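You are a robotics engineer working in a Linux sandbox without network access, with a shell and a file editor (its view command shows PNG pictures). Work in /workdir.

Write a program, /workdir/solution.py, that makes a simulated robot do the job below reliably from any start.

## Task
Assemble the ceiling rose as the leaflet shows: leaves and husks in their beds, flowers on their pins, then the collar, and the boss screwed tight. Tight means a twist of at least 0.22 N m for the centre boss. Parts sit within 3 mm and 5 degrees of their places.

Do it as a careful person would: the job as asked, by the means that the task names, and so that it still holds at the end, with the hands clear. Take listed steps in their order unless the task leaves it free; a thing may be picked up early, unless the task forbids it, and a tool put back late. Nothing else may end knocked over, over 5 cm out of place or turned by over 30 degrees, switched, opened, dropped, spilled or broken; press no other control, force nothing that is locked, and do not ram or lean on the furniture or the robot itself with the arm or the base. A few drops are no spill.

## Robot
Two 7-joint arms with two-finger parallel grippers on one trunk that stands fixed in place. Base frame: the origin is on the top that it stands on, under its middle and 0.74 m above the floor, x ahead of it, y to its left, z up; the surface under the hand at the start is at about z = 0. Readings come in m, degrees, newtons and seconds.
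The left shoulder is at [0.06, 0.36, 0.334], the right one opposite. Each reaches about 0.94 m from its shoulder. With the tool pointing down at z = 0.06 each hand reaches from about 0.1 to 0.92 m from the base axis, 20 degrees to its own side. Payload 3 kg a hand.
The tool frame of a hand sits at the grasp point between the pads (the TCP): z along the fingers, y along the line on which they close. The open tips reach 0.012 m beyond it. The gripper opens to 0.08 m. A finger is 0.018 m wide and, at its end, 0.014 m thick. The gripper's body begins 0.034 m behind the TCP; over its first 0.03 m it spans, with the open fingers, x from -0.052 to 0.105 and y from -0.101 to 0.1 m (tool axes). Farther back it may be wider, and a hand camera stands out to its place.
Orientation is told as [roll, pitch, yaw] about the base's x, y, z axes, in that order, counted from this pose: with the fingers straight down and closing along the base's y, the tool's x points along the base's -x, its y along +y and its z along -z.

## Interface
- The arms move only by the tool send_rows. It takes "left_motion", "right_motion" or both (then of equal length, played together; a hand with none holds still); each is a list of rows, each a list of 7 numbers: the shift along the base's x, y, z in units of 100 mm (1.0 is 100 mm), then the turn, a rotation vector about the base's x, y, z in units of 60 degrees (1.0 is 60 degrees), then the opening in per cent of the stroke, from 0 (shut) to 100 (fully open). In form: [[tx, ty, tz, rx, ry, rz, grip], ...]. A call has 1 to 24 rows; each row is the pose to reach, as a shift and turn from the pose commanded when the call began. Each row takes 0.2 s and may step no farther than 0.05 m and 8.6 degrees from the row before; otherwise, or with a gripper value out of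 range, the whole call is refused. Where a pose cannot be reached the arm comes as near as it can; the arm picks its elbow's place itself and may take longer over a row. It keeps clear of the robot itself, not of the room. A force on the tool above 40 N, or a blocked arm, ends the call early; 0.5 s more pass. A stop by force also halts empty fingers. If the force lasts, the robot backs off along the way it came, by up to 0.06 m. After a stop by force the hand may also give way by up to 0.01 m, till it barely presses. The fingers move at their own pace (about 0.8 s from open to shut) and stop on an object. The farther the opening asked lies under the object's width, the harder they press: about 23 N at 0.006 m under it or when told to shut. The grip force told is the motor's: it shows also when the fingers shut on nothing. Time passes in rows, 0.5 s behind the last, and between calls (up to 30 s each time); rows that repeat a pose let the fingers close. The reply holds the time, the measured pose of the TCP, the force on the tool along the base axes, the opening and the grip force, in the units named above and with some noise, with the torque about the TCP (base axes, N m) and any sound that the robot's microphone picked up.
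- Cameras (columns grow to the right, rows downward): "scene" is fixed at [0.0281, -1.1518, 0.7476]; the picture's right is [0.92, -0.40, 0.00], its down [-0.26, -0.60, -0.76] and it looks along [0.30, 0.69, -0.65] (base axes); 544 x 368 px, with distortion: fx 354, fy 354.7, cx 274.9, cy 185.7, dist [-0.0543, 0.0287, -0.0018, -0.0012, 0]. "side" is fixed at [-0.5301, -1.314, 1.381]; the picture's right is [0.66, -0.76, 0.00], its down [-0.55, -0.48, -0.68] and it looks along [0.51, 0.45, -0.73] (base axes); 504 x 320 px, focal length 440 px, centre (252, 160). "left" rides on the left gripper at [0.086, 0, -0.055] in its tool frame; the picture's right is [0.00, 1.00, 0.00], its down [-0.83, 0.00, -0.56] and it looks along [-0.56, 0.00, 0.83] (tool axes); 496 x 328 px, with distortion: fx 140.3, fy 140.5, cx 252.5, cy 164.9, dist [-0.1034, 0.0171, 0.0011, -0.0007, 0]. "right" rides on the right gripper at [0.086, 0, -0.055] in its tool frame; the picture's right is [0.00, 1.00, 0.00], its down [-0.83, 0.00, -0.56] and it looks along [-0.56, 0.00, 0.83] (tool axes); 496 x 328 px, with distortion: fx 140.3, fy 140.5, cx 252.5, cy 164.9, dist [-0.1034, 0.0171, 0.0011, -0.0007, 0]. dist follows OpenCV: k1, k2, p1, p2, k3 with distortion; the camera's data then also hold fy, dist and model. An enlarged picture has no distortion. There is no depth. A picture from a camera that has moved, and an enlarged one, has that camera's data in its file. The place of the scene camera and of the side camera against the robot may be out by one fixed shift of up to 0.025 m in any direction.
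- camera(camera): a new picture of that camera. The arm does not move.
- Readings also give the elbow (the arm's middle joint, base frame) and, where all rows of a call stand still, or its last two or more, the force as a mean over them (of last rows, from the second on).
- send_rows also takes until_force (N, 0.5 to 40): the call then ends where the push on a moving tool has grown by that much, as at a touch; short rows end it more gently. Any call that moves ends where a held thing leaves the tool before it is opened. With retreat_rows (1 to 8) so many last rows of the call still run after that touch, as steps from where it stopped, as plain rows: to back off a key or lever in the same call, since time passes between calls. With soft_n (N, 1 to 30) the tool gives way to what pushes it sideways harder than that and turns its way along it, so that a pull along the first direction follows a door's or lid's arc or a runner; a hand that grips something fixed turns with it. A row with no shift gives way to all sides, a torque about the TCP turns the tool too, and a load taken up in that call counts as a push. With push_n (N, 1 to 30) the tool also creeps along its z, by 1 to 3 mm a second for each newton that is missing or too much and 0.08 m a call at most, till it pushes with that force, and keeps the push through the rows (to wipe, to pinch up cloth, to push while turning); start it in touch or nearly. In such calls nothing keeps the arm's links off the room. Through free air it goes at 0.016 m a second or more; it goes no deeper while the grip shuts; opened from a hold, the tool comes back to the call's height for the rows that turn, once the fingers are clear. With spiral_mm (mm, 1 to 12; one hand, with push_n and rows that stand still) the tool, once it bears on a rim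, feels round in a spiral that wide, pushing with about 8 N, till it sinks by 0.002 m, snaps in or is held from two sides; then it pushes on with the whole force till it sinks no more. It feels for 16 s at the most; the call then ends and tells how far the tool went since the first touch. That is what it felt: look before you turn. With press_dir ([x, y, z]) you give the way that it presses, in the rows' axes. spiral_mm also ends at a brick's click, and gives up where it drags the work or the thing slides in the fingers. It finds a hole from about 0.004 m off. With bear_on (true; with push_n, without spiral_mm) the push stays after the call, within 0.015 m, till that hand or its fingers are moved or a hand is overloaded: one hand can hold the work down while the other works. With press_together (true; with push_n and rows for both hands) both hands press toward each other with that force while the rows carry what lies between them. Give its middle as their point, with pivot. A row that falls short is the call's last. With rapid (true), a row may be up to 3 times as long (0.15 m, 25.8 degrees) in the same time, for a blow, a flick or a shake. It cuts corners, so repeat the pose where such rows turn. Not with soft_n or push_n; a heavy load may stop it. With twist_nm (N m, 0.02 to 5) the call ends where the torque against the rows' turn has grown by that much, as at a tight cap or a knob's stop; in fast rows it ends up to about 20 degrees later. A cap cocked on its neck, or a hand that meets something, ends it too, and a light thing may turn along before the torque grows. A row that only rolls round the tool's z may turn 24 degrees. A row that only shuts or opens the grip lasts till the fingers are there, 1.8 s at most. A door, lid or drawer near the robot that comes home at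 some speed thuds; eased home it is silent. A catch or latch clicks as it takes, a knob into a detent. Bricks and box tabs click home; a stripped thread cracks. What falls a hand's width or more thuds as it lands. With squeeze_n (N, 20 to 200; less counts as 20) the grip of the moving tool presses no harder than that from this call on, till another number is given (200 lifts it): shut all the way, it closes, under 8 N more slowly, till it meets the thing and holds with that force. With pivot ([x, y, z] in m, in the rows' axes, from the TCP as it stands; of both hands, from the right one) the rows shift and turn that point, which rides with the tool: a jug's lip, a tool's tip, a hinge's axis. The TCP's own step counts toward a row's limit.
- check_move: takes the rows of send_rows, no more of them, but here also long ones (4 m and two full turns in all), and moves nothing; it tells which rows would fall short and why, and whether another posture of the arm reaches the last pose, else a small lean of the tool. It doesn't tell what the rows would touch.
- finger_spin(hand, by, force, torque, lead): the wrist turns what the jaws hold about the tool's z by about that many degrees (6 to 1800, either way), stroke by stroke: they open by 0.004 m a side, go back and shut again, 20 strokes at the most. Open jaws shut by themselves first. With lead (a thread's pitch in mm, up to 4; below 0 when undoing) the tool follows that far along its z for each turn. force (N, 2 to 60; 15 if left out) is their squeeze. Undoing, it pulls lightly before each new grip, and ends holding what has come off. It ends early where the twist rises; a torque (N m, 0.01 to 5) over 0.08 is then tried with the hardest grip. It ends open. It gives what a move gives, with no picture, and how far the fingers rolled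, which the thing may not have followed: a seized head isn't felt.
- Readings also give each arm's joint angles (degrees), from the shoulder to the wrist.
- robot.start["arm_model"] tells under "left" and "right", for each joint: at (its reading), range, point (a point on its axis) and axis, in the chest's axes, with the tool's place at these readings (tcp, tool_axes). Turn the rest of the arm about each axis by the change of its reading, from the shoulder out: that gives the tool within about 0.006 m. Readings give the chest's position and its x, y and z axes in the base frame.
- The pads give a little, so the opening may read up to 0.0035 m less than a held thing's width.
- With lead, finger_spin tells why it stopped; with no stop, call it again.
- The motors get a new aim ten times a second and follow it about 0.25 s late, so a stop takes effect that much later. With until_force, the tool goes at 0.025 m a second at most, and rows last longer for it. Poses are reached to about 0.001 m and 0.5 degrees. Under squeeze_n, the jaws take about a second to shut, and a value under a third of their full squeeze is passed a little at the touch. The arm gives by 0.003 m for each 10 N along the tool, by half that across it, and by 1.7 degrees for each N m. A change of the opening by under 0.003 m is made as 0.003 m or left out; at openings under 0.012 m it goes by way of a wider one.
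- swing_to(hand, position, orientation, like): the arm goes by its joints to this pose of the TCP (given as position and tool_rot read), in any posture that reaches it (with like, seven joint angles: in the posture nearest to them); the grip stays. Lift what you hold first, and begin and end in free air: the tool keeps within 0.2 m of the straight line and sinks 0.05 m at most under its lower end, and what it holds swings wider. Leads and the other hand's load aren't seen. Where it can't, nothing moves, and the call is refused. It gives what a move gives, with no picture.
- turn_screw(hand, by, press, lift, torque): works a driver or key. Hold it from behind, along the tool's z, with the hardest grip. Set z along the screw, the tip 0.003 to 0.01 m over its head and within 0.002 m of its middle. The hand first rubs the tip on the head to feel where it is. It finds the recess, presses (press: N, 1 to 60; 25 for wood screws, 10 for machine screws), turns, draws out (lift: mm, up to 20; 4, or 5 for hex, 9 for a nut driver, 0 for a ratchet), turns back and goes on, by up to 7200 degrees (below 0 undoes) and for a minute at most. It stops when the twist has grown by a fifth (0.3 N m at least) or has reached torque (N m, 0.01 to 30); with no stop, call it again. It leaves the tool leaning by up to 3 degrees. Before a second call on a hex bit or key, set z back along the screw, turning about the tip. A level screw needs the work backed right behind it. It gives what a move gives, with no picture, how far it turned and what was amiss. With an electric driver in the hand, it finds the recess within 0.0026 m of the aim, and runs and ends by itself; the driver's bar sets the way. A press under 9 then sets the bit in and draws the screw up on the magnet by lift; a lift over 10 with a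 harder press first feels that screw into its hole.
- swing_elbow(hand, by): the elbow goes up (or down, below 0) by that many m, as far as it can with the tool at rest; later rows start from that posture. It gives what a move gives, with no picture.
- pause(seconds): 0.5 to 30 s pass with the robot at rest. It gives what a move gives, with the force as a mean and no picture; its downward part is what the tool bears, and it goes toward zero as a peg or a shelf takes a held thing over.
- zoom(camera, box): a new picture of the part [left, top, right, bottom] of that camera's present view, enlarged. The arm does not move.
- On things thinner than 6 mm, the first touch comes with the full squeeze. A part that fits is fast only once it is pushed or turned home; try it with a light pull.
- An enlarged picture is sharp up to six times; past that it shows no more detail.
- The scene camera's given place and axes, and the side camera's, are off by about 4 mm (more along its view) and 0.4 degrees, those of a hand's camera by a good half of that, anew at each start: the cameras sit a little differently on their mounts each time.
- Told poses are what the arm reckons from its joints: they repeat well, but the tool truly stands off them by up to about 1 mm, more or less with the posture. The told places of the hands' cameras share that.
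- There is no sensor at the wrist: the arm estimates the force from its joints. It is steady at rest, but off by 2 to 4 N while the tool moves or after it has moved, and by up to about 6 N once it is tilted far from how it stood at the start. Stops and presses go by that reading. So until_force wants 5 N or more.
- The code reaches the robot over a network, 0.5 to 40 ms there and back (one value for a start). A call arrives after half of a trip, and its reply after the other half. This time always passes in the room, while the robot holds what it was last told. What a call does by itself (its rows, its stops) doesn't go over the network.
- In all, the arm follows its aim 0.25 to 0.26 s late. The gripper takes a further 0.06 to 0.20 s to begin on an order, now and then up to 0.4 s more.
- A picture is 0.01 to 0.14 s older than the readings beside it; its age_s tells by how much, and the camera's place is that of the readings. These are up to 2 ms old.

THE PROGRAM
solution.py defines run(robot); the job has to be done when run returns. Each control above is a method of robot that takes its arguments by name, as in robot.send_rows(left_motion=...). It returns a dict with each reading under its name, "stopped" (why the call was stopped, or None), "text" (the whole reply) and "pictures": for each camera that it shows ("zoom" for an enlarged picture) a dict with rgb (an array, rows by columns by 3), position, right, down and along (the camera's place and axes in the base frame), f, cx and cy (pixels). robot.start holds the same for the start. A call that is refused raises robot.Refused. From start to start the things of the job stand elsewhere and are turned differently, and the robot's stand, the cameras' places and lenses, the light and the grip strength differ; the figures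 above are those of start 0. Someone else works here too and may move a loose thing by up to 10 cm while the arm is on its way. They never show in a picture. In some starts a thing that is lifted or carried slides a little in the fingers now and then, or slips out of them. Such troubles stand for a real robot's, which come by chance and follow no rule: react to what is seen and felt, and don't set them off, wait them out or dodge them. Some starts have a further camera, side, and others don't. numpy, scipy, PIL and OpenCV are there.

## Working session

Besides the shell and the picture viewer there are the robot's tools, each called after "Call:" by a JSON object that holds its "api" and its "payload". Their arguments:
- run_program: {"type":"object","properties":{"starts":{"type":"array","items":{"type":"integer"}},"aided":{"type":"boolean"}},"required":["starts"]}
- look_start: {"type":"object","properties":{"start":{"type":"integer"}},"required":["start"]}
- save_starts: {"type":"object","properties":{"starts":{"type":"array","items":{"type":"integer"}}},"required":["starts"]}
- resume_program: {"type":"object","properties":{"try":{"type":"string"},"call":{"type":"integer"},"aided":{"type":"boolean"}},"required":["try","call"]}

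Start 0 reads:
time_s: 0.0
left_position: [0.6143, -0.0309, 0.2869]
left_tool_rot: [0.0, 0.0, 0.0]
left_force: [0.0, 0.0, 0.0]
left_torque: [0.0, 0.0, 0.0]
left_finger_gap: 0.08
left_gripper_force: 0.0
left_joint angles: [31.2, 25.1, 4.8, 90.6, -2.3, 64.5, 36.6]
left_elbow: [0.235, 0.2461, 0.585]
right_position: [0.4719, -0.4928, 0.3413]
right_tool_rot: [0.0, 0.0, -0.1]
right_force: [0.0, 0.0, 0.0]
right_torque: [0.0, 0.0, 0.0]
right_finger_gap: 0.08
right_gripper_force: 0.0
right_joint angles: [-18.4, -20.3, 0.5, 138.7, 0.2, 61.5, -18.0]
right_elbow: [0.0299, -0.3489, 0.6589]
chest position: [0.0001, -0.0, 0.3341]
chest axes: [[1.0, -0.0002, 0.0], [0.0002, 1.0, 0.0], [0.0, 0.0, 1.0]]
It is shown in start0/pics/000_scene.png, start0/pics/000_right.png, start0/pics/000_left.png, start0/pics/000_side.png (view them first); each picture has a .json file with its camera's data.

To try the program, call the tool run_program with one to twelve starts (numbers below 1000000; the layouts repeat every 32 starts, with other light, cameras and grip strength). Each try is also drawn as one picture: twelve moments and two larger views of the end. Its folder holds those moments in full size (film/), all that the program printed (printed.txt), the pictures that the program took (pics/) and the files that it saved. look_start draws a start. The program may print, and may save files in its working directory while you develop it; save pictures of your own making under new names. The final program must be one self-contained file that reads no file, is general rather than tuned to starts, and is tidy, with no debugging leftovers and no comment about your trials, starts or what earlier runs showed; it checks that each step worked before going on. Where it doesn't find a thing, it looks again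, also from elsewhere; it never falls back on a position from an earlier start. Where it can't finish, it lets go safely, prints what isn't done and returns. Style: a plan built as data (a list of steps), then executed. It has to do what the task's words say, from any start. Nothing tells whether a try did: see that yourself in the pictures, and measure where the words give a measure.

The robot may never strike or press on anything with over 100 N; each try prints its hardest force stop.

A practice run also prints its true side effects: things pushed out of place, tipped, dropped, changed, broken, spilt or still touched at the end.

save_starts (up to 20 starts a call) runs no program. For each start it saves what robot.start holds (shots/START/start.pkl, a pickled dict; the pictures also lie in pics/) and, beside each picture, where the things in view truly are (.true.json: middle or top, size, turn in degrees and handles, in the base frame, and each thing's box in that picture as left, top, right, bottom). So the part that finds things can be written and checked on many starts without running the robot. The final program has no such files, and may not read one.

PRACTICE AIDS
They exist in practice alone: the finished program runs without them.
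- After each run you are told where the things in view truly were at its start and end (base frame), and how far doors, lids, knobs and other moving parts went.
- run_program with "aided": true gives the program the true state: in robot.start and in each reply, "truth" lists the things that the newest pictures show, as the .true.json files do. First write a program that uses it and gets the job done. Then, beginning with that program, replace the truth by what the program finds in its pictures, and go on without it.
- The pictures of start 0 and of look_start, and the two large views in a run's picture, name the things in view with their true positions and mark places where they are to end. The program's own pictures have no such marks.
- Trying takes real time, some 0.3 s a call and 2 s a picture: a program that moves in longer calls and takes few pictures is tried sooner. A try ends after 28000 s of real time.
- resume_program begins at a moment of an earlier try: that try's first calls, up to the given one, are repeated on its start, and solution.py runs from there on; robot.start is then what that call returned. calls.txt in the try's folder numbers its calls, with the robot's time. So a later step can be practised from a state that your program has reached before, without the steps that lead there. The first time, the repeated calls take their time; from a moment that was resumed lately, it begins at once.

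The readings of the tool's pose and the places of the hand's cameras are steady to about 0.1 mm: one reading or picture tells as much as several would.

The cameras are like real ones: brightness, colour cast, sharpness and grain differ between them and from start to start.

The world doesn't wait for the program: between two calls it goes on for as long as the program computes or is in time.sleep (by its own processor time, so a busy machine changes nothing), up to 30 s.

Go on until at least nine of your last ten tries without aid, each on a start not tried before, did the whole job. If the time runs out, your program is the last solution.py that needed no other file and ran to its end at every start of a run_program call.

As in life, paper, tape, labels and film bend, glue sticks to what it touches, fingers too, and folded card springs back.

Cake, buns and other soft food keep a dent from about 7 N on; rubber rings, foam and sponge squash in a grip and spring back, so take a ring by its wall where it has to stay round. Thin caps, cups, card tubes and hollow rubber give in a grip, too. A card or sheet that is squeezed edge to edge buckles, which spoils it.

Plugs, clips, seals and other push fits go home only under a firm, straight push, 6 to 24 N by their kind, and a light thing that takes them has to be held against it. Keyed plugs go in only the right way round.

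```bash
cd /workdir && ls -laR . | head -60 && cat start0/pics/*.json && nproc && python3 -c "import cv2, scipy, numpy; print(cv2.__version__, scipy.__version__, numpy.__version__)"
```

```text
.:
total 16
drwxr-xr-x  4 agent agent 4096 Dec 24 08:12 .
drwxr-xr-x 22 root  root  4096 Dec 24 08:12 ..
drwxr-xr-x  2 agent agent 4096 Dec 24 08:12 pics
drwxr-xr-x  3 agent agent 4096 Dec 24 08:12 start0

./pics:
total 8
drwxr-xr-x 2 agent agent 4096 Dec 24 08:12 .
drwxr-xr-x 4 agent agent 4096 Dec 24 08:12 ..

./start0:
total 12
drwxr-xr-x 3 agent agent 4096 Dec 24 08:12 .
drwxr-xr-x 4 agent agent 4096 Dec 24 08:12 ..
drwxr-xr-x 2 agent agent 4096 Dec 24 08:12 pics

./start0/pics:
total 1020
drwxr-xr-x 2 agent agent   4096 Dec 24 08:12 .
drwxr-xr-x 3 agent agent   4096 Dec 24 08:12 ..
-rw-r--r-- 1 agent agent    274 Jan  1  1970 000_left.json
-rw-r--r-- 1 agent agent 230829 Jan  1  1970 000_left.png
-rw-r--r-- 1 agent agent    276 Jan  1  1970 000_right.json
-rw-r--r-- 1 agent agent 234812 Jan  1  1970 000_right.png
-rw-r--r-- 1 agent agent    278 Jan  1  1970 000_scene.json
-rw-r--r-- 1 agent agent 284802 Jan  1  1970 000_scene.png
-rw-r--r-- 1 agent agent    197 Jan  1  1970 000_side.json
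-rw-r--r-- 1 agent agent 260996 Jan  1  1970 000_side.png
{"position": [0.529, -0.0303, 0.342], "right": [-0.0004, 1.0, 0.0008], "down": [0.8269, -0.0002, 0.5623], "along": [0.5623, 0.0009, -0.8269], "f": 140.3, "cx": 252.5, "cy": 164.9, "fy": 140.5, "dist": [-0.1034, 0.0171, 0.0011, -0.0007, 0], "model": "radial", "age_s": 0.047}{"position": [0.3863, -0.4927, 0.3967], "right": [0.0007, 1.0, 0.0002], "down": [0.8269, -0.0007, 0.5623], "along": [0.5623, -0.0003, -0.8269], "f": 140.3, "cx": 252.5, "cy": 164.9, "fy": 140.5, "dist": [-0.1034, 0.0171, 0.0011, -0.0007, 0], "model": "radial", "age_s": 0.026}{"position": [0.0281, -1.1518, 0.7476], "right": [0.917, -0.3989, 0.0], "down": [-0.2604, -0.5986, -0.7575], "along": [0.3022, 0.6946, -0.6528], "f": 354.0, "cx": 274.9, "cy": 185.7, "fy": 354.7, "dist": [-0.0543, 0.0287, -0.0018, -0.0012, 0], "model": "radial", "age_s": 0.054}{"position": [-0.5301, -1.314, 1.381], "right": [0.6555, -0.7552, 0.0], "down": [-0.5527, -0.4797, -0.6815], "along": [0.5147, 0.4467, -0.7318], "f": 439.6, "cx": 252.0, "cy": 160.0, "age_s": 0.05}2
4.12.0 1.16.1 2.3.5
```

View /workdir/start0/pics/000_scene.png

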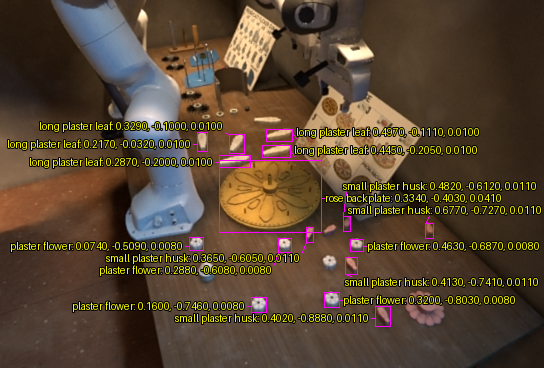

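View /workdir/start0/pics/000_right.png

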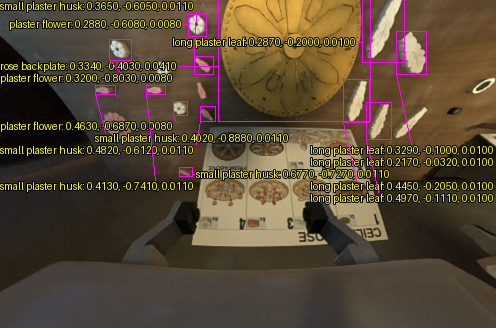

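View /workdir/start0/pics/000_left.png

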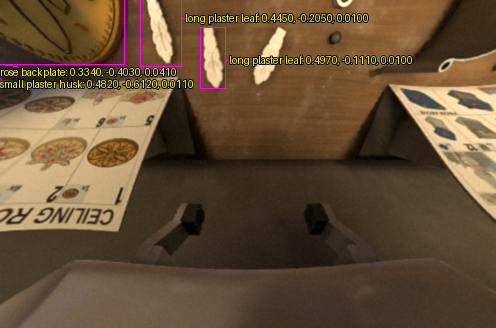

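View /workdir/start0/pics/000_side.png

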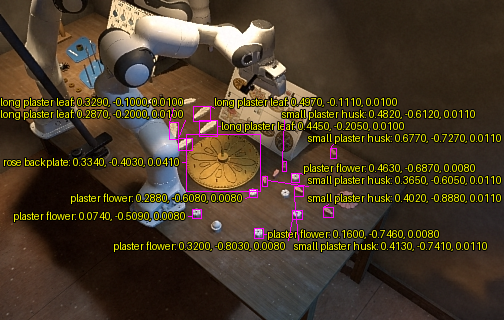

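Call:
{"api": "save_starts", "payload": {"starts": [0,1,2,3,4,5,6,7,8,9,10,11,12,13,14,15]}}

```text
shots/0: start.pkl, pics/000_scene.true.json, pics/000_right.true.json, pics/000_left.true.json, pics/000_side.true.json
shots/1: start.pkl, pics/000_scene.true.json, pics/000_right.true.json, pics/000_left.true.json, pics/000_side.true.json
shots/2: start.pkl, pics/000_scene.true.json, pics/000_right.true.json, pics/000_left.true.json, pics/000_side.true.json
shots/3: start.pkl, pics/000_scene.true.json, pics/000_right.true.json, pics/000_left.true.json, pics/000_side.true.json
shots/4: start.pkl, pics/000_scene.true.json, pics/000_right.true.json, pics/000_left.true.json, pics/000_side.true.json
shots/5: start.pkl, pics/000_scene.true.json, pics/000_right.true.json, pics/000_left.true.json, pics/000_side.true.json
shots/6: start.pkl, pics/000_scene.true.json, pics/000_right.true.json, pics/000_left.true.json, pics/000_side.true.json
shots/7: start.pkl, pics/000_scene.true.json, pics/000_right.true.json, pics/000_left.true.json, pics/000_side.true.json
shots/8: start.pkl, pics/000_scene.true.json, pics/000_right.true.json, pics/000_left.true.json, pics/000_side.true.json
shots/9: start.pkl, pics/000_scene.true.json, pics/000_right.true.json, pics/000_left.true.json, pics/000_side.true.json
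shots/10: start.pkl, pics/000_scene.true.json, pics/000_right.true.json, pics/000_left.true.json, pics/000_side.true.json
shots/11: start.pkl, pics/000_scene.true.json, pics/000_right.true.json, pics/000_left.true.json, pics/000_side.true.json
shots/12: start.pkl, pics/000_scene.true.json, pics/000_right.true.json, pics/000_left.true.json, pics/000_side.true.json
shots/13: start.pkl, pics/000_scene.true.json, pics/000_right.true.json, pics/000_left.true.json, pics/000_side.true.json
shots/14: start.pkl, pics/000_scene.true.json, pics/000_right.true.json, pics/000_left.true.json, pics/000_side.true.json
shots/15: start.pkl, pics/000_scene.true.json, pics/000_right.true.json, pics/000_left.true.json, pics/000_side.true.json
```

Call:
{"api": "save_starts", "payload": {"starts": [16,17,18,19,20,21,22,23,24,25,26,27,28,29,30,31]}}

```text
shots/16: start.pkl, pics/000_scene.true.json, pics/000_right.true.json, pics/000_left.true.json, pics/000_side.true.json
shots/17: start.pkl, pics/000_scene.true.json, pics/000_right.true.json, pics/000_left.true.json, pics/000_side.true.json
shots/18: start.pkl, pics/000_scene.true.json, pics/000_right.true.json, pics/000_left.true.json, pics/000_side.true.json
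shots/19: start.pkl, pics/000_scene.true.json, pics/000_right.true.json, pics/000_left.true.json, pics/000_side.true.json
shots/20: start.pkl, pics/000_scene.true.json, pics/000_right.true.json, pics/000_left.true.json, pics/000_side.true.json
shots/21: start.pkl, pics/000_scene.true.json, pics/000_right.true.json, pics/000_left.true.json, pics/000_side.true.json
shots/22: start.pkl, pics/000_scene.true.json, pics/000_right.true.json, pics/000_left.true.json, pics/000_side.true.json
shots/23: start.pkl, pics/000_scene.true.json, pics/000_right.true.json, pics/000_left.true.json, pics/000_side.true.json
shots/24: start.pkl, pics/000_scene.true.json, pics/000_right.true.json, pics/000_left.true.json, pics/000_side.true.json
shots/25: start.pkl, pics/000_scene.true.json, pics/000_right.true.json, pics/000_left.true.json, pics/000_side.true.json
shots/26: start.pkl, pics/000_scene.true.json, pics/000_right.true.json, pics/000_left.true.json, pics/000_side.true.json
shots/27: start.pkl, pics/000_scene.true.json, pics/000_right.true.json, pics/000_left.true.json, pics/000_side.true.json
shots/28: start.pkl, pics/000_scene.true.json, pics/000_right.true.json, pics/000_left.true.json, pics/000_side.true.json
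shots/29: start.pkl, pics/000_scene.true.json, pics/000_right.true.json, pics/000_left.true.json, pics/000_side.true.json
shots/30: start.pkl, pics/000_scene.true.json, pics/000_right.true.json, pics/000_left.true.json, pics/000_side.true.json
shots/31: start.pkl, pics/000_scene.true.json, pics/000_right.true.json, pics/000_left.true.json, pics/000_side.true.json
```

```bash
cd /workdir && ls shots/0 shots/0/pics && cat shots/0/pics/000_scene.true.json && python3 -c "
import pickle
d=pickle.load(open('shots/0/start.pkl','rb'))
for k,v in d.items():
    if k!='pictures': print(k, v)
for k,v in d['pictures'].items():
    print(k,{a:(b if a!='rgb' else b.shape) for a,b in v.items()})
"
```

```text
shots/0:
pics
start.pkl

shots/0/pics:
000_left.json
000_left.png
000_left.true.json
000_right.json
000_right.png
000_right.true.json
000_scene.json
000_scene.png
000_scene.true.json
000_side.json
000_side.png
000_side.true.json
{"time_s": 0.0, "things": [{"name": "rose backplate", "centre": [0.334, -0.403, 0.041], "size": [0.312, 0.312, 0.082], "yaw": -178.0, "tilt": 0, "foot_top_z": [0.0, 0.083], "box": [219, 160, 321, 232]}, {"name": "long plaster leaf", "centre": [0.287, -0.2, 0.01], "size": [0.106, 0.038, 0.019], "yaw": -4.0, "tilt": 0, "foot_top_z": [0.0, 0.019], "box": [219, 155, 250, 167]}, {"name": "small plaster husk", "centre": [0.365, -0.605, 0.011], "size": [0.038, 0.019, 0.022], "yaw": 48.0, "tilt": 0, "foot_top_z": [0.0, 0.022], "box": [306, 227, 313, 242]}, {"name": "plaster flower", "centre": [0.463, -0.687, 0.008], "size": [0.033, 0.033, 0.015], "yaw": 164.0, "tilt": 0, "foot_top_z": [0.0, 0.015], "box": [350, 239, 363, 251]}, {"name": "long plaster leaf", "centre": [0.329, -0.1, 0.01], "size": [0.106, 0.038, 0.019], "yaw": 51.0, "tilt": 0, "foot_top_z": [0.0,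 0.019], "box": [229, 134, 244, 153]}, {"name": "small plaster husk", "centre": [0.677, -0.727, 0.011], "size": [0.038, 0.019, 0.022], "yaw": -123.0, "tilt": 0, "foot_top_z": [0.0, 0.022], "box": [425, 223, 433, 238]}, {"name": "plaster flower", "centre": [0.288, -0.608, 0.008], "size": [0.033, 0.033, 0.015], "yaw": -71.0, "tilt": 0, "foot_top_z": [0.0, 0.015], "box": [278, 238, 291, 252]}, {"name": "long plaster leaf", "centre": [0.217, -0.032, 0.01], "size": [0.106, 0.038, 0.019], "yaw": 78.0, "tilt": 0, "foot_top_z": [0.0, 0.019], "box": [197, 132, 207, 151]}, {"name": "small plaster husk", "centre": [0.402, -0.888, 0.011], "size": [0.038, 0.019, 0.022], "yaw": 85.0, "tilt": 0, "foot_top_z": [0.0, 0.022], "box": [375, 306, 390, 326]}, {"name": "plaster flower", "centre": [0.074, -0.509, 0.008], "size": [0.033, 0.033, 0.015], "yaw": 170.0, "tilt": 0, "foot_top_z": [0.0, 0.015], "box": [189, 237, 203, 250]}, {"name": "long plaster leaf", "centre": [0.445, -0.205, 0.01], "size": [0.106, 0.038, 0.019], "yaw": 1.0, "tilt": 0, "foot_top_z": [0.0, 0.019], "box": [262, 145, 290, 157]}, {"name": "small plaster husk", "centre": [0.482, -0.612, 0.011], "size": [0.038, 0.019, 0.022], "yaw": -138.0, "tilt": 0, "foot_top_z": [0.0, 0.022], "box": [343, 216, 350, 231]}, {"name": "plaster flower", "centre": [0.16, -0.746, 0.008], "size": [0.033, 0.033, 0.015], "yaw": 97.0, "tilt": 0, "foot_top_z": [0.0, 0.015], "box": [251, 297, 266, 312]}, {"name": "long plaster leaf", "centre": [0.497, -0.111, 0.01], "size": [0.106, 0.038, 0.019], "yaw": 2.0, "tilt": 0, "foot_top_z": [0.0, 0.019], "box": [266, 129, 292, 141]}, {"name": "small plaster husk", "centre": [0.413, -0.741, 0.011], "size": [0.038, 0.019, 0.022], "yaw": 89.0, "tilt": 0, "foot_top_z": [0.0, 0.022], "box": [345, 257, 357, 274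]}, {"name": "plaster flower", "centre": [0.32, -0.803, 0.008], "size": [0.033, 0.033, 0.015], "yaw": 12.0, "tilt": 0, "foot_top_z": [0.0, 0.015], "box": [324, 292, 339, 307]}]}stopped None
text time_s: 0.0
left_position: [0.6143, -0.0309, 0.2869]
left_tool_rot: [0.0, 0.0, 0.0]
left_force: [0.0, 0.0, 0.0]
left_torque: [0.0, 0.0, 0.0]
left_finger_gap: 0.08
left_gripper_force: 0.0
left_joint angles: [31.2, 25.1, 4.8, 90.6, -2.3, 64.5, 36.6]
left_elbow: [0.235, 0.2461, 0.585]
right_position: [0.4719, -0.4928, 0.3413]
right_tool_rot: [0.0, 0.0, -0.1]
right_force: [0.0, 0.0, 0.0]
right_torque: [0.0, 0.0, 0.0]
right_finger_gap: 0.08
right_gripper_force: 0.0
right_joint angles: [-18.4, -20.3, 0.5, 138.7, 0.2, 61.5, -18.0]
right_elbow: [0.0299, -0.3489, 0.6589]
chest position: [0.0001, -0.0, 0.3341]
chest axes: [[1.0, -0.0002, 0.0], [0.0002, 1.0, 0.0], [0.0, 0.0, 1.0]]
time_s 0.0
left_position [0.6143, -0.0309, 0.2869]
left_tool_rot [0.0, 0.0, 0.0]
left_force [0.0, 0.0, 0.0]
left_torque [0.0, 0.0, 0.0]
left_finger_gap 0.08
left_gripper_force 0.0
left_joint angles [31.2, 25.1, 4.8, 90.6, -2.3, 64.5, 36.6]
left_elbow [0.235, 0.2461, 0.585]
right_position [0.4719, -0.4928, 0.3413]
right_tool_rot [0.0, 0.0, -0.1]
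right_force [0.0, 0.0, 0.0]
right_torque [0.0, 0.0, 0.0]
right_finger_gap 0.08
right_gripper_force 0.0
right_joint angles [-18.4, -20.3, 0.5, 138.7, 0.2, 61.5, -18.0]
right_elbow [0.0299, -0.3489, 0.6589]
chest position [0.0001, -0.0, 0.3341]
chest axes [[1.0, -0.0002, 0.0], [0.0002, 1.0, 0.0], [0.0, 0.0, 1.0]]
arm_model {'left': {'at': [31.17, 25.06, 4.83, 90.59, -2.31, 64.46, 36.56], 'range': [[-164.0, 164.0], [-99.0, 99.0], [-164.0, 164.0], [6.0, 174.0], [-164.0, 164.0], [-33.0, 179.0], [-209.0, 119.0]], 'point': [[0.06, 0.36, 0.0], [0.06, 0.36, 0.0], [0.1745, 0.2907, 0.2863], [0.2346, 0.2462, 0.2515], [0.5436, 0.0215, 0.1602], [0.5436, 0.0215, 0.1602], [0.6143, -0.0308, 0.0532]], 'axis': [[0.0, 0.0, -1.0], [0.5175, 0.8557, 0.0], [-0.3624, 0.2192, -0.9059], [0.581, 0.8131, -0.0357], [-0.725, 0.537, 0.4314], [0.5954, 0.8034, 0.0006], [-0.0002, -0.0007, 1.0]], 'slides': [False, False, False, False, False, False, False], 'tcp': [0.6143, -0.0308, -0.0468], 'tool_axes': [[-1.0, -0.0002, -0.0002], [-0.0002, 1.0, 0.0007], [0.0002, 0.0007, -1.0]]}, 'right': {'at': [-18.39, -20.27, 0.5, 138.74, 0.21, 61.52, -17.97], 'range': [[-164.0, 164.0], [-99.0, 99.0], [-164.0, 164.0], [6.0, 174.0], [-164.0, 164.0], [-33.0, 179.0], [-209.0, 119.0]], 'point': [[0.06, -0.36, 0.0], [0.06, -0.36, 0.0], [-0.0439, -0.3255, 0.2965], [0.0298, -0.3492, 0.325], [0.3883, -0.4655, 0.2146], [0.3883, -0.4655, 0.2146], [0.472, -0.4927, 0.1076]], 'axis': [[0.0, 0.0, 1.0], [0.3155, 0.9489, 0.0], [-0.3288, 0.1093, 0.9381], [0.3077, 0.9515, -0.003], [0.836, -0.2719, -0.4766], [0.3094, 0.9509, 0.0003], [0.0003, 0.0002, -1.0]], 'slides': [False, False, False, False, False, False, False], 'tcp': [0.472, -0.4927, 0.0076], 'tool_axes': [[-1.0, 0.0009, -0.0003], [0.0009, 1.0, 0.0002], [0.0003, 0.0002, -1.0]]}}
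scene {'position': array([ 0.0281, -1.1518,  0.7476]), 'right': array([ 0.917 , -0.3989,  0.    ]), 'down': array([-0.2604, -0.5986, -0.7575]), 'along': array([ 0.3022,  0.6946, -0.6528]), 'f': 354.0, 'cx': 274.9, 'cy': 185.7, 'fy': 354.7, 'dist': array([-0.0543,  0.0287, -0.0018, -0.0012,  0.    ]), 'model': 'radial', 'age_s': 0.054, 'rgb': (368, 544, 3)}
right {'position': array([ 0.3863, -0.4927,  0.3967]), 'right': array([7.e-04, 1.e+00, 2.e-04]), 'down': array([ 8.269e-01, -7.000e-04,  5.623e-01]), 'along': array([ 5.623e-01, -3.000e-04, -8.269e-01]), 'f': 140.3, 'cx': 252.5, 'cy': 164.9, 'fy': 140.5, 'dist': array([-0.1034,  0.0171,  0.0011, -0.0007,  0.    ]), 'model': 'radial', 'age_s': 0.026, 'rgb': (328, 496, 3)}
left {'position': array([ 0.529 , -0.0303,  0.342 ]), 'right': array([-4.e-04,  1.e+00,  8.e-04]), 'down': array([ 8.269e-01, -2.000e-04,  5.623e-01]), 'along': array([ 0.5623,  0.0009, -0.8269]), 'f': 140.3, 'cx': 252.5, 'cy': 164.9, 'fy': 140.5, 'dist': array([-0.1034,  0.0171,  0.0011, -0.0007,  0.    ]), 'model': 'radial', 'age_s': 0.047, 'rgb': (328, 496, 3)}
side {'position': array([-0.5301, -1.314 ,  1.381 ]), 'right': array([ 0.6555, -0.7552,  0.    ]), 'down': array([-0.5527, -0.4797, -0.6815]), 'along': array([ 0.5147,  0.4467, -0.7318]), 'f': 439.6, 'cx': 252.0, 'cy': 160.0, 'age_s': 0.05, 'rgb': (320, 504, 3)}
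```

```bash
cd /workdir && mkdir -p dev view && cat > dev/montage.py <<'E'
import pickle,cv2,numpy as np,sys
for g in range(4):
    ims=[]
    for s in range(g*8,g*8+8):
        d=pickle.load(open(f'shots/{s}/start.pkl','rb'))
        im=d['pictures']['scene']['rgb'][:,:,::-1].copy()
        print(s,im.shape,d['pictures']['right']['rgb'].shape,d['pictures']['right']['f'],d['pictures']['scene']['position'],d['left_position'],d['right_position'],list(d['pictures']),d['chest position'])
        im=cv2.resize(im,(544,368))
        cv2.putText(im,str(s),(5,25),0,0.9,(0,255,0),2)
        ims.append(im)
    ims.append(np.zeros_like(im))
    cv2.imwrite(f'view/m{g}.png',np.vstack([np.hstack(ims[i*3:i*3+3]) for i in range(3)]))
E
python3 dev/montage.py
```

```text
0 (368, 544, 3) (328, 496, 3) 140.3 [ 0.0281 -1.1518  0.7476] [0.6143, -0.0309, 0.2869] [0.4719, -0.4928, 0.3413] ['scene', 'right', 'left', 'side'] [0.0001, -0.0, 0.3341]
1 (368, 544, 3) (328, 496, 3) 140.3 [-0.0944 -1.4635  0.9185] [0.5782, -0.0581, 0.2807] [0.0686, -0.7793, 0.343] ['scene', 'right', 'left', 'side'] [-0.0, 0.0, 0.334]
2 (368, 544, 3) (328, 496, 3) 140.3 [0.49   0.9407 1.2524] [0.4027, 0.4935, 0.273] [0.552, 0.0355, 0.3137] ['scene', 'right', 'left', 'side'] [-0.0002, 0.0001, 0.334]
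3 (368, 544, 3) (328, 496, 3) 140.3 [0.103  0.9852 0.3556] [0.5583, 0.3735, 0.2471] [0.5816, -0.1451, 0.3267] ['scene', 'right', 'left', 'side'] [-0.0001, 0.0001, 0.3341]
4 (368, 544, 3) (328, 496, 3) 140.3 [-0.4098 -1.3248  1.4383] [0.5692, -0.1065, 0.3161] [0.4312, -0.5151, 0.2939] ['scene', 'right', 'left', 'side'] [0.0001, 0.0, 0.3339]
5 (368, 544, 3) (328, 496, 3) 140.3 [ 0.5622 -0.3164  0.9528] [0.493, 0.4564, 0.3153] [0.5568, -0.0565, 0.3107] ['scene', 'right', 'left', 'side'] [-0.0, 0.0001, 0.334]
6 (368, 544, 3) (328, 496, 3) 140.3 [0.2388 0.9977 0.8836] [0.5527, 0.1085, 0.2472] [0.5844, -0.3602, 0.2509] ['scene', 'right', 'left', 'side'] [-0.0001, -0.0001, 0.3341]
7 (368, 544, 3) (328, 496, 3) 140.3 [ 0.323  -0.952   0.9767] [0.5515, -0.0952, 0.3148] [0.0685, -0.78, 0.2595] ['scene', 'right', 'left', 'side'] [-0.0001, -0.0, 0.3339]
8 (368, 544, 3) (328, 496, 3) 140.3 [ 0.3412 -0.5842  0.8601] [0.4263, 0.4554, 0.3527] [0.4844, 0.0245, 0.3552] ['scene', 'right', 'left', 'side'] [-0.0, 0.0, 0.334]
9 (368, 544, 3) (328, 496, 3) 140.3 [ 0.4757 -0.9876  0.9145] [0.4699, 0.2522, 0.3651] [0.5832, -0.1524, 0.2886] ['scene', 'right', 'left', 'side'] [0.0, 0.0001, 0.3339]
10 (368, 544, 3) (328, 496, 3) 140.3 [ 0.3539 -1.1661  0.7319] [0.5574, -0.0546, 0.3355] [0.0691, -0.7802, 0.273] ['scene', 'right', 'left', 'side'] [0.0001, -0.0001, 0.334]
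11 (368, 544, 3) (328, 496, 3) 140.3 [ 0.5697 -1.3863  1.0841] [0.5353, -0.1043, 0.2674] [0.0687, -0.7795, 0.2713] ['scene', 'right', 'left', 'side'] [0.0001, -0.0, 0.334]
12 (368, 544, 3) (328, 496, 3) 140.3 [0.616  0.6893 0.9973] [0.5087, 0.4386, 0.2644] [0.5581, -0.043, 0.3396] ['scene', 'right', 'left', 'side'] [-0.0, -0.0001, 0.3341]
13 (368, 544, 3) (328, 496, 3) 140.3 [ 0.2362 -0.7279  0.7589] [0.5559, 0.213, 0.3001] [0.5372, -0.144, 0.308] ['scene', 'right', 'left', 'side'] [-0.0001, 0.0, 0.3339]
14 (368, 544, 3) (328, 496, 3) 140.3 [ 0.4703 -0.9559  1.0159] [0.5575, -0.0562, 0.3424] [0.0687, -0.7797, 0.2834] ['scene', 'right', 'left', 'side'] [0.0, 0.0001, 0.3341]
15 (368, 544, 3) (328, 496, 3) 140.3 [ 0.3472 -0.7087  0.6649] [0.4653, 0.4953, 0.3223] [0.6778, -0.043, 0.2968] ['scene', 'right', 'left', 'side'] [0.0001, 0.0, 0.334]
16 (368, 544, 3) (328, 496, 3) 140.3 [-0.3035 -1.0423  1.0855] [0.5984, -0.0001, 0.3355] [0.4113, -0.4351, 0.3256] ['scene', 'right', 'left', 'side'] [-0.0, -0.0001, 0.3339]
17 (368, 544, 3) (328, 496, 3) 140.3 [ 0.4468 -0.7766  0.7937] [0.5602, 0.3643, 0.3635] [0.6328, -0.1985, 0.3567] ['scene', 'right', 'left', 'side'] [0.0001, -0.0, 0.3338]
18 (368, 544, 3) (328, 496, 3) 140.3 [-0.5998 -1.233   1.3526] [0.6016, -0.0444, 0.2629] [0.4067, -0.5345, 0.29] ['scene', 'right', 'left', 'side'] [-0.0, 0.0001, 0.3341]
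19 (368, 544, 3) (328, 496, 3) 140.3 [-0.435   0.7739  1.5015] [0.6521, 0.1912, 0.282] [0.5802, -0.2154, 0.3098] ['scene', 'right', 'left', 'side'] [-0.0001, 0.0002, 0.334]
20 (368, 544, 3) (328, 496, 3) 140.3 [ 0.5621 -0.9135  0.9467] [0.3651, 0.396, 0.2732] [0.6623, -0.0466, 0.348] ['scene', 'right', 'left', 'side'] [-0.0001, 0.0002, 0.3342]
21 (368, 544, 3) (328, 496, 3) 140.3 [ 0.3262 -0.8427  0.663 ] [0.5791, 0.3201, 0.29] [0.5471, -0.2308, 0.245] ['scene', 'right', 'left', 'side'] [-0.0, -0.0001, 0.334]
22 (368, 544, 3) (328, 496, 3) 140.3 [-0.0369 -0.8122  0.832 ] [0.6092, -0.0089, 0.2661] [0.4627, -0.4868, 0.2927] ['scene', 'right', 'left', 'side'] [0.0001, 0.0, 0.3341]
23 (368, 544, 3) (328, 496, 3) 140.3 [ 0.0651 -0.6906  0.8286] [0.6049, 0.154, 0.325] [0.4365, -0.334, 0.3648] ['scene', 'right', 'left', 'side'] [0.0001, 0.0001, 0.3341]
24 (368, 544, 3) (328, 496, 3) 140.3 [0.2486 0.8756 0.9111] [0.573, 0.3844, 0.2721] [0.5392, -0.1274, 0.3554] ['scene', 'right', 'left', 'side'] [-0.0, -0.0001, 0.3339]
25 (368, 544, 3) (328, 496, 3) 140.3 [0.0859 0.7759 0.7791] [0.5813, 0.2277, 0.3099] [0.6415, -0.2613, 0.2646] ['scene', 'right', 'left', 'side'] [-0.0002, -0.0001, 0.334]
26 (368, 544, 3) (328, 496, 3) 140.3 [ 0.1222 -0.7428  0.8102] [0.5579, 0.0463, 0.3377] [0.4764, -0.4328, 0.3186] ['scene', 'right', 'left', 'side'] [0.0001, -0.0001, 0.334]
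27 (368, 544, 3) (328, 496, 3) 140.3 [0.2911 0.8362 0.6564] [0.5742, 0.1573, 0.3398] [0.5215, -0.3025, 0.2629] ['scene', 'right', 'left', 'side'] [0.0, 0.0, 0.334]
28 (368, 544, 3) (328, 496, 3) 140.3 [0.2692 0.7495 0.6935] [0.6166, -0.0469, 0.292] [0.3511, -0.473, 0.2618] ['scene', 'right', 'left', 'side'] [-0.0001, -0.0, 0.334]
29 (368, 544, 3) (328, 496, 3) 140.3 [-0.0473 -0.9418  0.7807] [0.5513, -0.0951, 0.3373] [0.3703, -0.5173, 0.2985] ['scene', 'right', 'left', 'side'] [-0.0002, 0.0, 0.334]
30 (368, 544, 3) (328, 496, 3) 140.3 [ 0.3528 -0.7938  0.7231] [0.4466, 0.3618, 0.3165] [0.5602, -0.1202, 0.3567] ['scene', 'right', 'left', 'side'] [0.0, 0.0001, 0.334]
31 (368, 544, 3) (328, 496, 3) 140.3 [ 0.4076 -0.3713  0.9716] [0.4597, 0.4898, 0.2982] [0.5518, -0.0376, 0.2781] ['scene', 'right', 'left', 'side'] [-0.0001, -0.0, 0.3338]
```

View /workdir/view/m0.png

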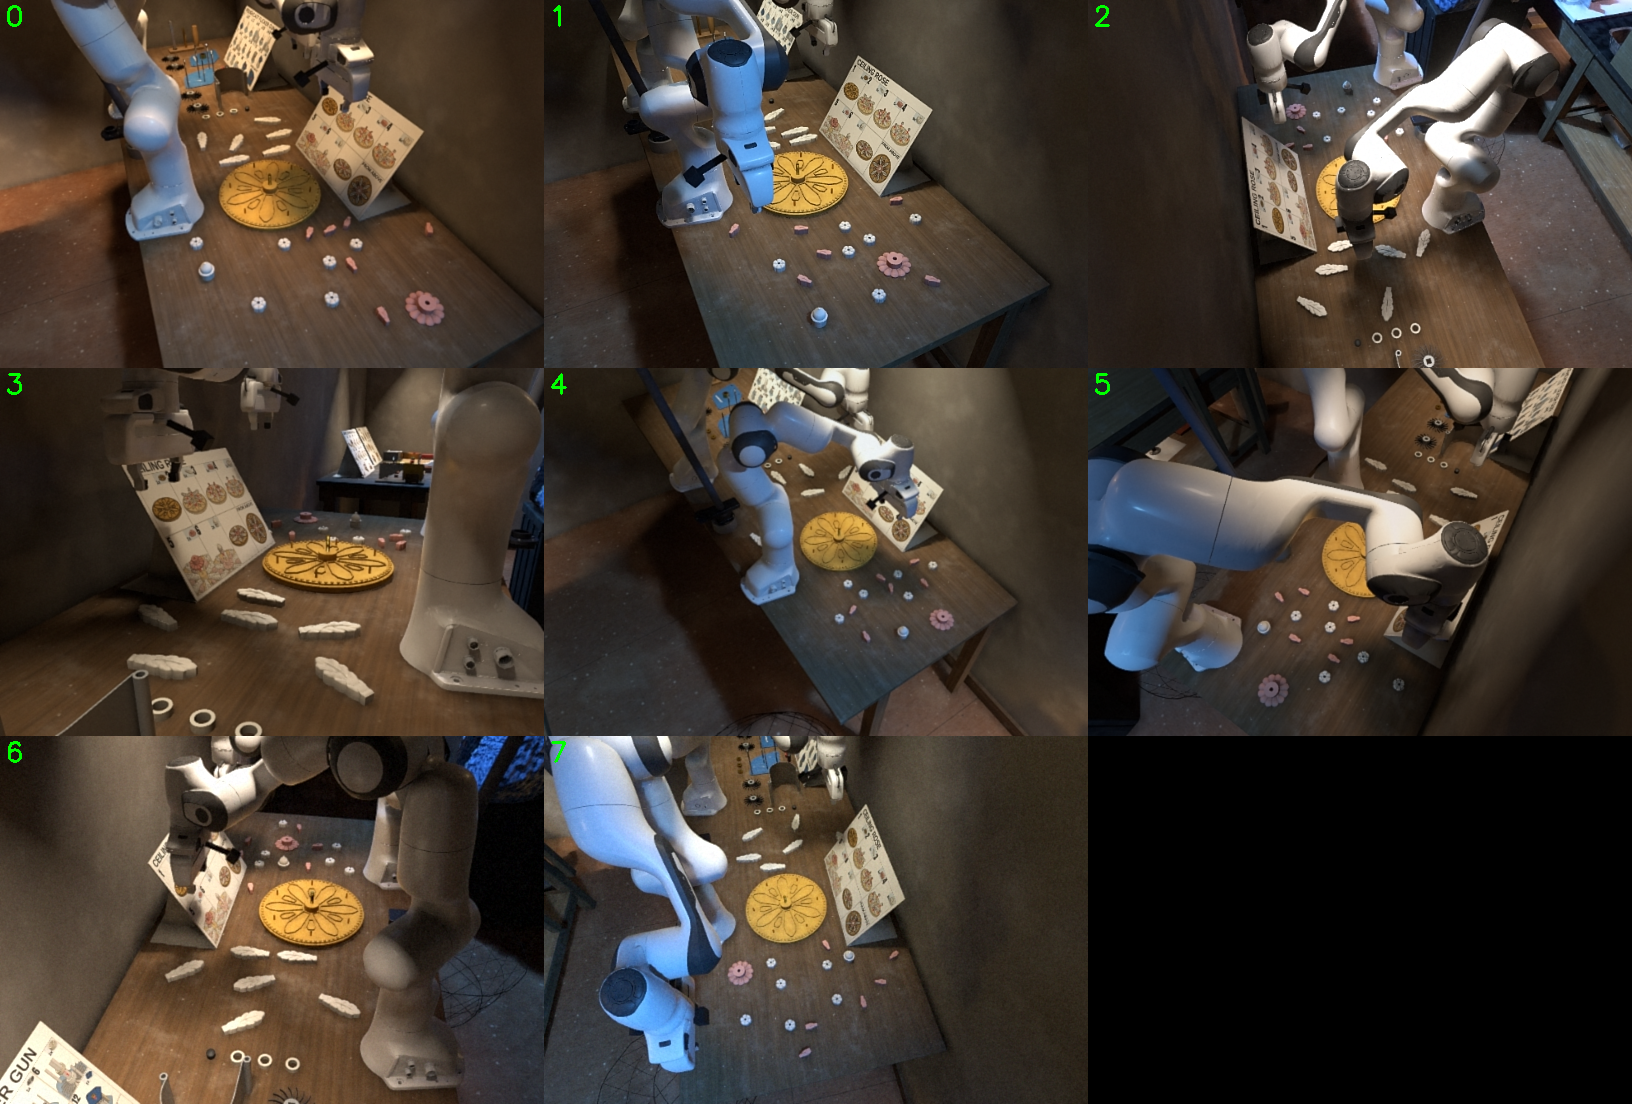

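View /workdir/view/m1.png

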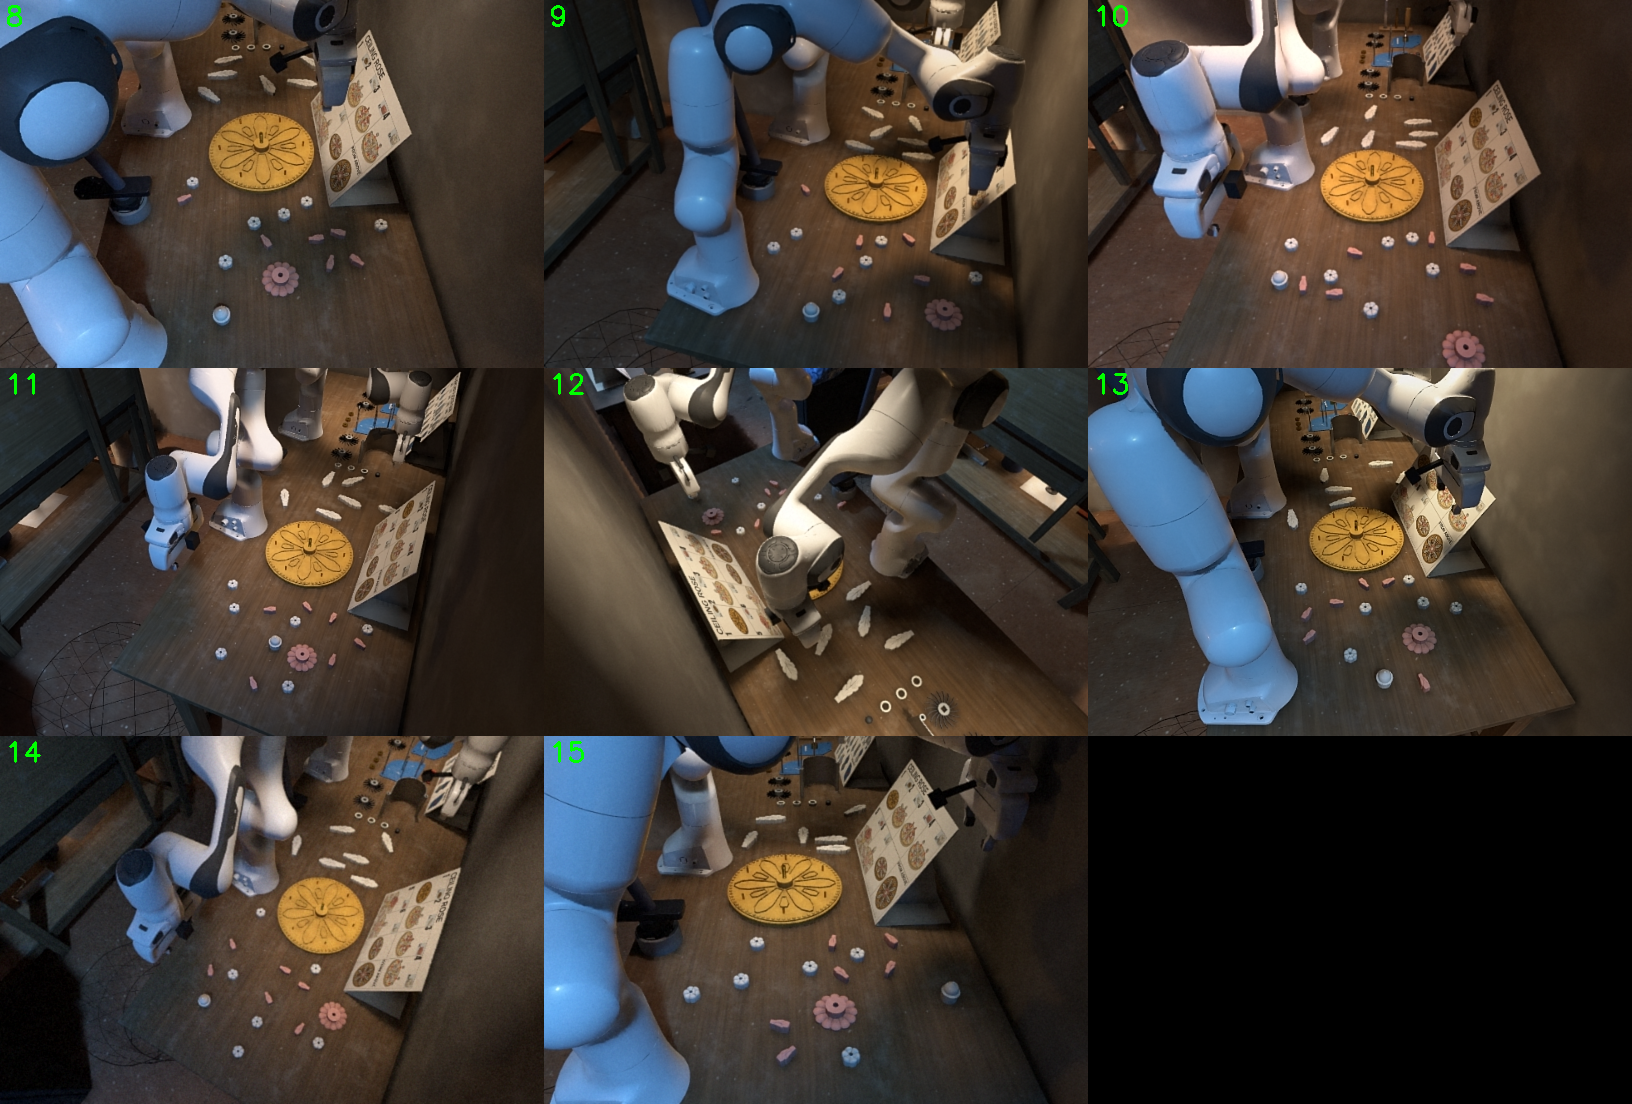

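```bash
cd /workdir && cat > dev/layout.py <<'E'
import json,glob,numpy as np,cv2,collections
tiles=[]
for s in range(32):
    th={}
    for f in glob.glob(f'shots/{s}/pics/*.true.json'):
        for t in json.load(open(f))['things']:
            th[(t['name'],tuple(t.get('centre',t.get('top'))))]=t
    c=collections.Counter(k[0] for k in th)
    p=[t for t in th.values() if 'backplate' in t['name']][0]
    print(s,p['centre'],p['yaw'],p['size'],dict(c), set((t['name'][-5:],tuple(t['size'])) for t in th.values() if 'backpl' not in t['name']))
E
python3 dev/layout.py
```

```text
0 [0.334, -0.403, 0.041] -178.0 [0.312, 0.312, 0.082] {'rose backplate': 1, 'long plaster leaf': 5, 'small plaster husk': 5, 'plaster flower': 5} {(' leaf', (0.106, 0.038, 0.019)), (' husk', (0.038, 0.019, 0.022)), ('lower', (0.033, 0.033, 0.015))}
1 [0.333, -0.406, 0.041] -89.0 [0.312, 0.312, 0.082] {'rose backplate': 1, 'long plaster leaf': 5, 'small plaster husk': 5, 'plaster flower': 5} {(' leaf', (0.106, 0.038, 0.019)), (' husk', (0.038, 0.019, 0.022)), ('lower', (0.033, 0.033, 0.015))}
2 [0.331, 0.201, 0.041] -90.0 [0.312, 0.312, 0.082] {'rose backplate': 1, 'long plaster leaf': 5, 'small plaster husk': 5, 'plaster flower': 5} {(' leaf', (0.106, 0.038, 0.019)), (' husk', (0.038, 0.019, 0.022)), ('lower', (0.033, 0.033, 0.015))}
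3 [0.331, 0.051, 0.041] -177.0 [0.312, 0.312, 0.082] {'rose backplate': 1, 'long plaster leaf': 5, 'small plaster husk': 5, 'plaster flower': 5} {(' leaf', (0.106, 0.038, 0.019)), (' husk', (0.038, 0.019, 0.022)), ('lower', (0.033, 0.033, 0.015))}
4 [0.345, -0.339, 0.041] -88.0 [0.312, 0.312, 0.082] {'rose backplate': 1, 'long plaster leaf': 5, 'small plaster husk': 5, 'plaster flower': 5} {(' leaf', (0.106, 0.038, 0.019)), (' husk', (0.038, 0.019, 0.022)), ('lower', (0.033, 0.033, 0.015))}
5 [0.292, 0.137, 0.041] -86.0 [0.312, 0.312, 0.082] {'rose backplate': 1, 'long plaster leaf': 5, 'small plaster husk': 5, 'plaster flower': 5} {(' leaf', (0.106, 0.038, 0.019)), (' husk', (0.038, 0.019, 0.022)), ('lower', (0.033, 0.033, 0.015))}
6 [0.285, -0.103, 0.041] -175.0 [0.312, 0.312, 0.082] {'rose backplate': 1, 'long plaster leaf': 5, 'small plaster husk': 5, 'plaster flower': 5} {(' leaf', (0.106, 0.038, 0.019)), (' husk', (0.038, 0.019, 0.022)), ('lower', (0.033, 0.033, 0.015))}
7 [0.332, -0.335, 0.041] -90.0 [0.312, 0.312, 0.082] {'rose backplate': 1, 'long plaster leaf': 5, 'small plaster husk': 5, 'plaster flower': 5} {(' leaf', (0.106, 0.038, 0.019)), (' husk', (0.038, 0.019, 0.022)), ('lower', (0.033, 0.033, 0.015))}
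8 [0.355, 0.185, 0.041] -90.0 [0.312, 0.312, 0.082] {'rose backplate': 1, 'long plaster leaf': 5, 'small plaster husk': 5, 'plaster flower': 5} {(' leaf', (0.106, 0.038, 0.019)), (' husk', (0.038, 0.019, 0.022)), ('lower', (0.033, 0.033, 0.015))}
9 [0.343, 0.096, 0.041] -91.0 [0.312, 0.312, 0.082] {'rose backplate': 1, 'long plaster leaf': 5, 'small plaster husk': 5, 'plaster flower': 5} {(' leaf', (0.106, 0.038, 0.019)), (' husk', (0.038, 0.019, 0.022)), ('lower', (0.033, 0.033, 0.015))}
10 [0.321, -0.41, 0.041] -91.0 [0.312, 0.312, 0.082] {'rose backplate': 1, 'long plaster leaf': 5, 'small plaster husk': 5, 'plaster flower': 5} {(' leaf', (0.106, 0.038, 0.019)), (' husk', (0.038, 0.019, 0.022)), ('lower', (0.033, 0.033, 0.015))}
11 [0.324, -0.42, 0.041] -82.0 [0.312, 0.312, 0.082] {'rose backplate': 1, 'long plaster leaf': 5, 'small plaster husk': 5, 'plaster flower': 5} {(' leaf', (0.106, 0.038, 0.019)), (' husk', (0.038, 0.019, 0.022)), ('lower', (0.033, 0.033, 0.015))}
12 [0.341, 0.19, 0.041] -93.0 [0.312, 0.312, 0.082] {'rose backplate': 1, 'long plaster leaf': 5, 'small plaster husk': 5, 'plaster flower': 5} {(' leaf', (0.106, 0.038, 0.019)), (' husk', (0.038, 0.019, 0.022)), ('lower', (0.033, 0.033, 0.015))}
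13 [0.355, 0.085, 0.041] -90.0 [0.312, 0.312, 0.082] {'rose backplate': 1, 'long plaster leaf': 5, 'small plaster husk': 5, 'plaster flower': 5} {(' leaf', (0.106, 0.038, 0.019)), (' husk', (0.038, 0.019, 0.022)), ('lower', (0.033, 0.033, 0.015))}
14 [0.332, -0.398, 0.041] -89.0 [0.312, 0.312, 0.082] {'rose backplate': 1, 'long plaster leaf': 5, 'small plaster husk': 5, 'plaster flower': 5} {(' leaf', (0.106, 0.038, 0.019)), (' husk', (0.038, 0.019, 0.022)), ('lower', (0.033, 0.033, 0.015))}
15 [0.295, 0.188, 0.041] 179.0 [0.312, 0.312, 0.082] {'rose backplate': 1, 'long plaster leaf': 5, 'small plaster husk': 5, 'plaster flower': 5} {(' leaf', (0.106, 0.038, 0.019)), (' husk', (0.038, 0.019, 0.022)), ('lower', (0.033, 0.033, 0.015))}
16 [0.322, -0.225, 0.041] -89.0 [0.312, 0.312, 0.082] {'rose backplate': 1, 'long plaster leaf': 5, 'small plaster husk': 5, 'plaster flower': 5} {(' leaf', (0.106, 0.038, 0.019)), (' husk', (0.038, 0.019, 0.022)), ('lower', (0.033, 0.033, 0.015))}
17 [0.355, 0.085, 0.041] -90.0 [0.312, 0.312, 0.082] {'rose backplate': 1, 'long plaster leaf': 5, 'small plaster husk': 5, 'plaster flower': 5} {(' leaf', (0.106, 0.038, 0.019)), (' husk', (0.038, 0.019, 0.022)), ('lower', (0.033, 0.033, 0.015))}
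18 [0.298, -0.234, 0.041] -1.0 [0.312, 0.312, 0.082] {'rose backplate': 1, 'long plaster leaf': 5, 'small plaster husk': 5, 'plaster flower': 5} {(' leaf', (0.106, 0.038, 0.019)), (' husk', (0.038, 0.019, 0.022)), ('lower', (0.033, 0.033, 0.015))}
19 [0.334, -0.021, 0.041] -91.0 [0.312, 0.312, 0.082] {'rose backplate': 1, 'long plaster leaf': 5, 'small plaster husk': 5, 'plaster flower': 5} {(' leaf', (0.106, 0.038, 0.019)), (' husk', (0.038, 0.019, 0.022)), ('lower', (0.033, 0.033, 0.015))}
20 [0.342, 0.185, 0.041] -91.0 [0.312, 0.312, 0.082] {'rose backplate': 1, 'long plaster leaf': 5, 'small plaster husk': 5, 'plaster flower': 5} {(' leaf', (0.106, 0.038, 0.019)), (' husk', (0.038, 0.019, 0.022)), ('lower', (0.033, 0.033, 0.015))}
21 [0.314, 0.078, 0.041] -92.0 [0.312, 0.312, 0.082] {'rose backplate': 1, 'long plaster leaf': 5, 'small plaster husk': 5, 'plaster flower': 5} {(' leaf', (0.106, 0.038, 0.019)), (' husk', (0.038, 0.019, 0.022)), ('lower', (0.033, 0.033, 0.015))}
22 [0.349, -0.104, 0.041] -90.0 [0.312, 0.312, 0.082] {'rose backplate': 1, 'small plaster husk': 5, 'plaster flower': 5, 'long plaster leaf': 5} {(' leaf', (0.106, 0.038, 0.019)), (' husk', (0.038, 0.019, 0.022)), ('lower', (0.033, 0.033, 0.015))}
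23 [0.355, -0.015, 0.041] -90.0 [0.312, 0.312, 0.082] {'rose backplate': 1, 'long plaster leaf': 5, 'small plaster husk': 5, 'plaster flower': 5} {(' leaf', (0.106, 0.038, 0.019)), (' husk', (0.038, 0.019, 0.022)), ('lower', (0.033, 0.033, 0.015))}
24 [0.334, 0.101, 0.041] -91.0 [0.312, 0.312, 0.082] {'rose backplate': 1, 'long plaster leaf': 5, 'small plaster husk': 5, 'plaster flower': 5} {(' leaf', (0.106, 0.038, 0.019)), (' husk', (0.038, 0.019, 0.022)), ('lower', (0.033, 0.033, 0.015))}
25 [0.327, 0.076, 0.041] -95.0 [0.312, 0.312, 0.082] {'rose backplate': 1, 'long plaster leaf': 5, 'small plaster husk': 5, 'plaster flower': 5} {(' leaf', (0.106, 0.038, 0.019)), (' husk', (0.038, 0.019, 0.022)), ('lower', (0.033, 0.033, 0.015))}
26 [0.355, -0.065, 0.041] -90.0 [0.312, 0.312, 0.082] {'rose backplate': 1, 'long plaster leaf': 5, 'small plaster husk': 5, 'plaster flower': 5} {(' leaf', (0.106, 0.038, 0.019)), (' husk', (0.038, 0.019, 0.022)), ('lower', (0.033, 0.033, 0.015))}
27 [0.355, -0.015, 0.041] -90.0 [0.312, 0.312, 0.082] {'rose backplate': 1, 'long plaster leaf': 5, 'small plaster husk': 5, 'plaster flower': 5} {(' leaf', (0.106, 0.038, 0.019)), (' husk', (0.038, 0.019, 0.022)), ('lower', (0.033, 0.033, 0.015))}
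28 [0.331, -0.119, 0.041] -89.0 [0.312, 0.312, 0.082] {'rose backplate': 1, 'long plaster leaf': 5, 'small plaster husk': 5, 'plaster flower': 5} {(' leaf', (0.106, 0.038, 0.019)), (' husk', (0.038, 0.019, 0.022)), ('lower', (0.033, 0.033, 0.015))}
29 [0.289, -0.219, 0.041] 0.0 [0.312, 0.312, 0.082] {'rose backplate': 1, 'long plaster leaf': 5, 'small plaster husk': 5, 'plaster flower': 5} {(' leaf', (0.106, 0.038, 0.019)), (' husk', (0.038, 0.019, 0.022)), ('lower', (0.033, 0.033, 0.015))}
30 [0.353, 0.099, 0.041] -90.0 [0.312, 0.312, 0.082] {'rose backplate': 1, 'long plaster leaf': 5, 'small plaster husk': 5, 'plaster flower': 5} {(' leaf', (0.106, 0.038, 0.019)), (' husk', (0.038, 0.019, 0.022)), ('lower', (0.033, 0.033, 0.015))}
31 [0.334, 0.165, 0.041] -87.0 [0.312, 0.312, 0.082] {'rose backplate': 1, 'long plaster leaf': 5, 'small plaster husk': 5, 'plaster flower': 5} {(' leaf', (0.106, 0.038, 0.019)), (' husk', (0.038, 0.019, 0.022)), ('lower', (0.033, 0.033, 0.015))}
```

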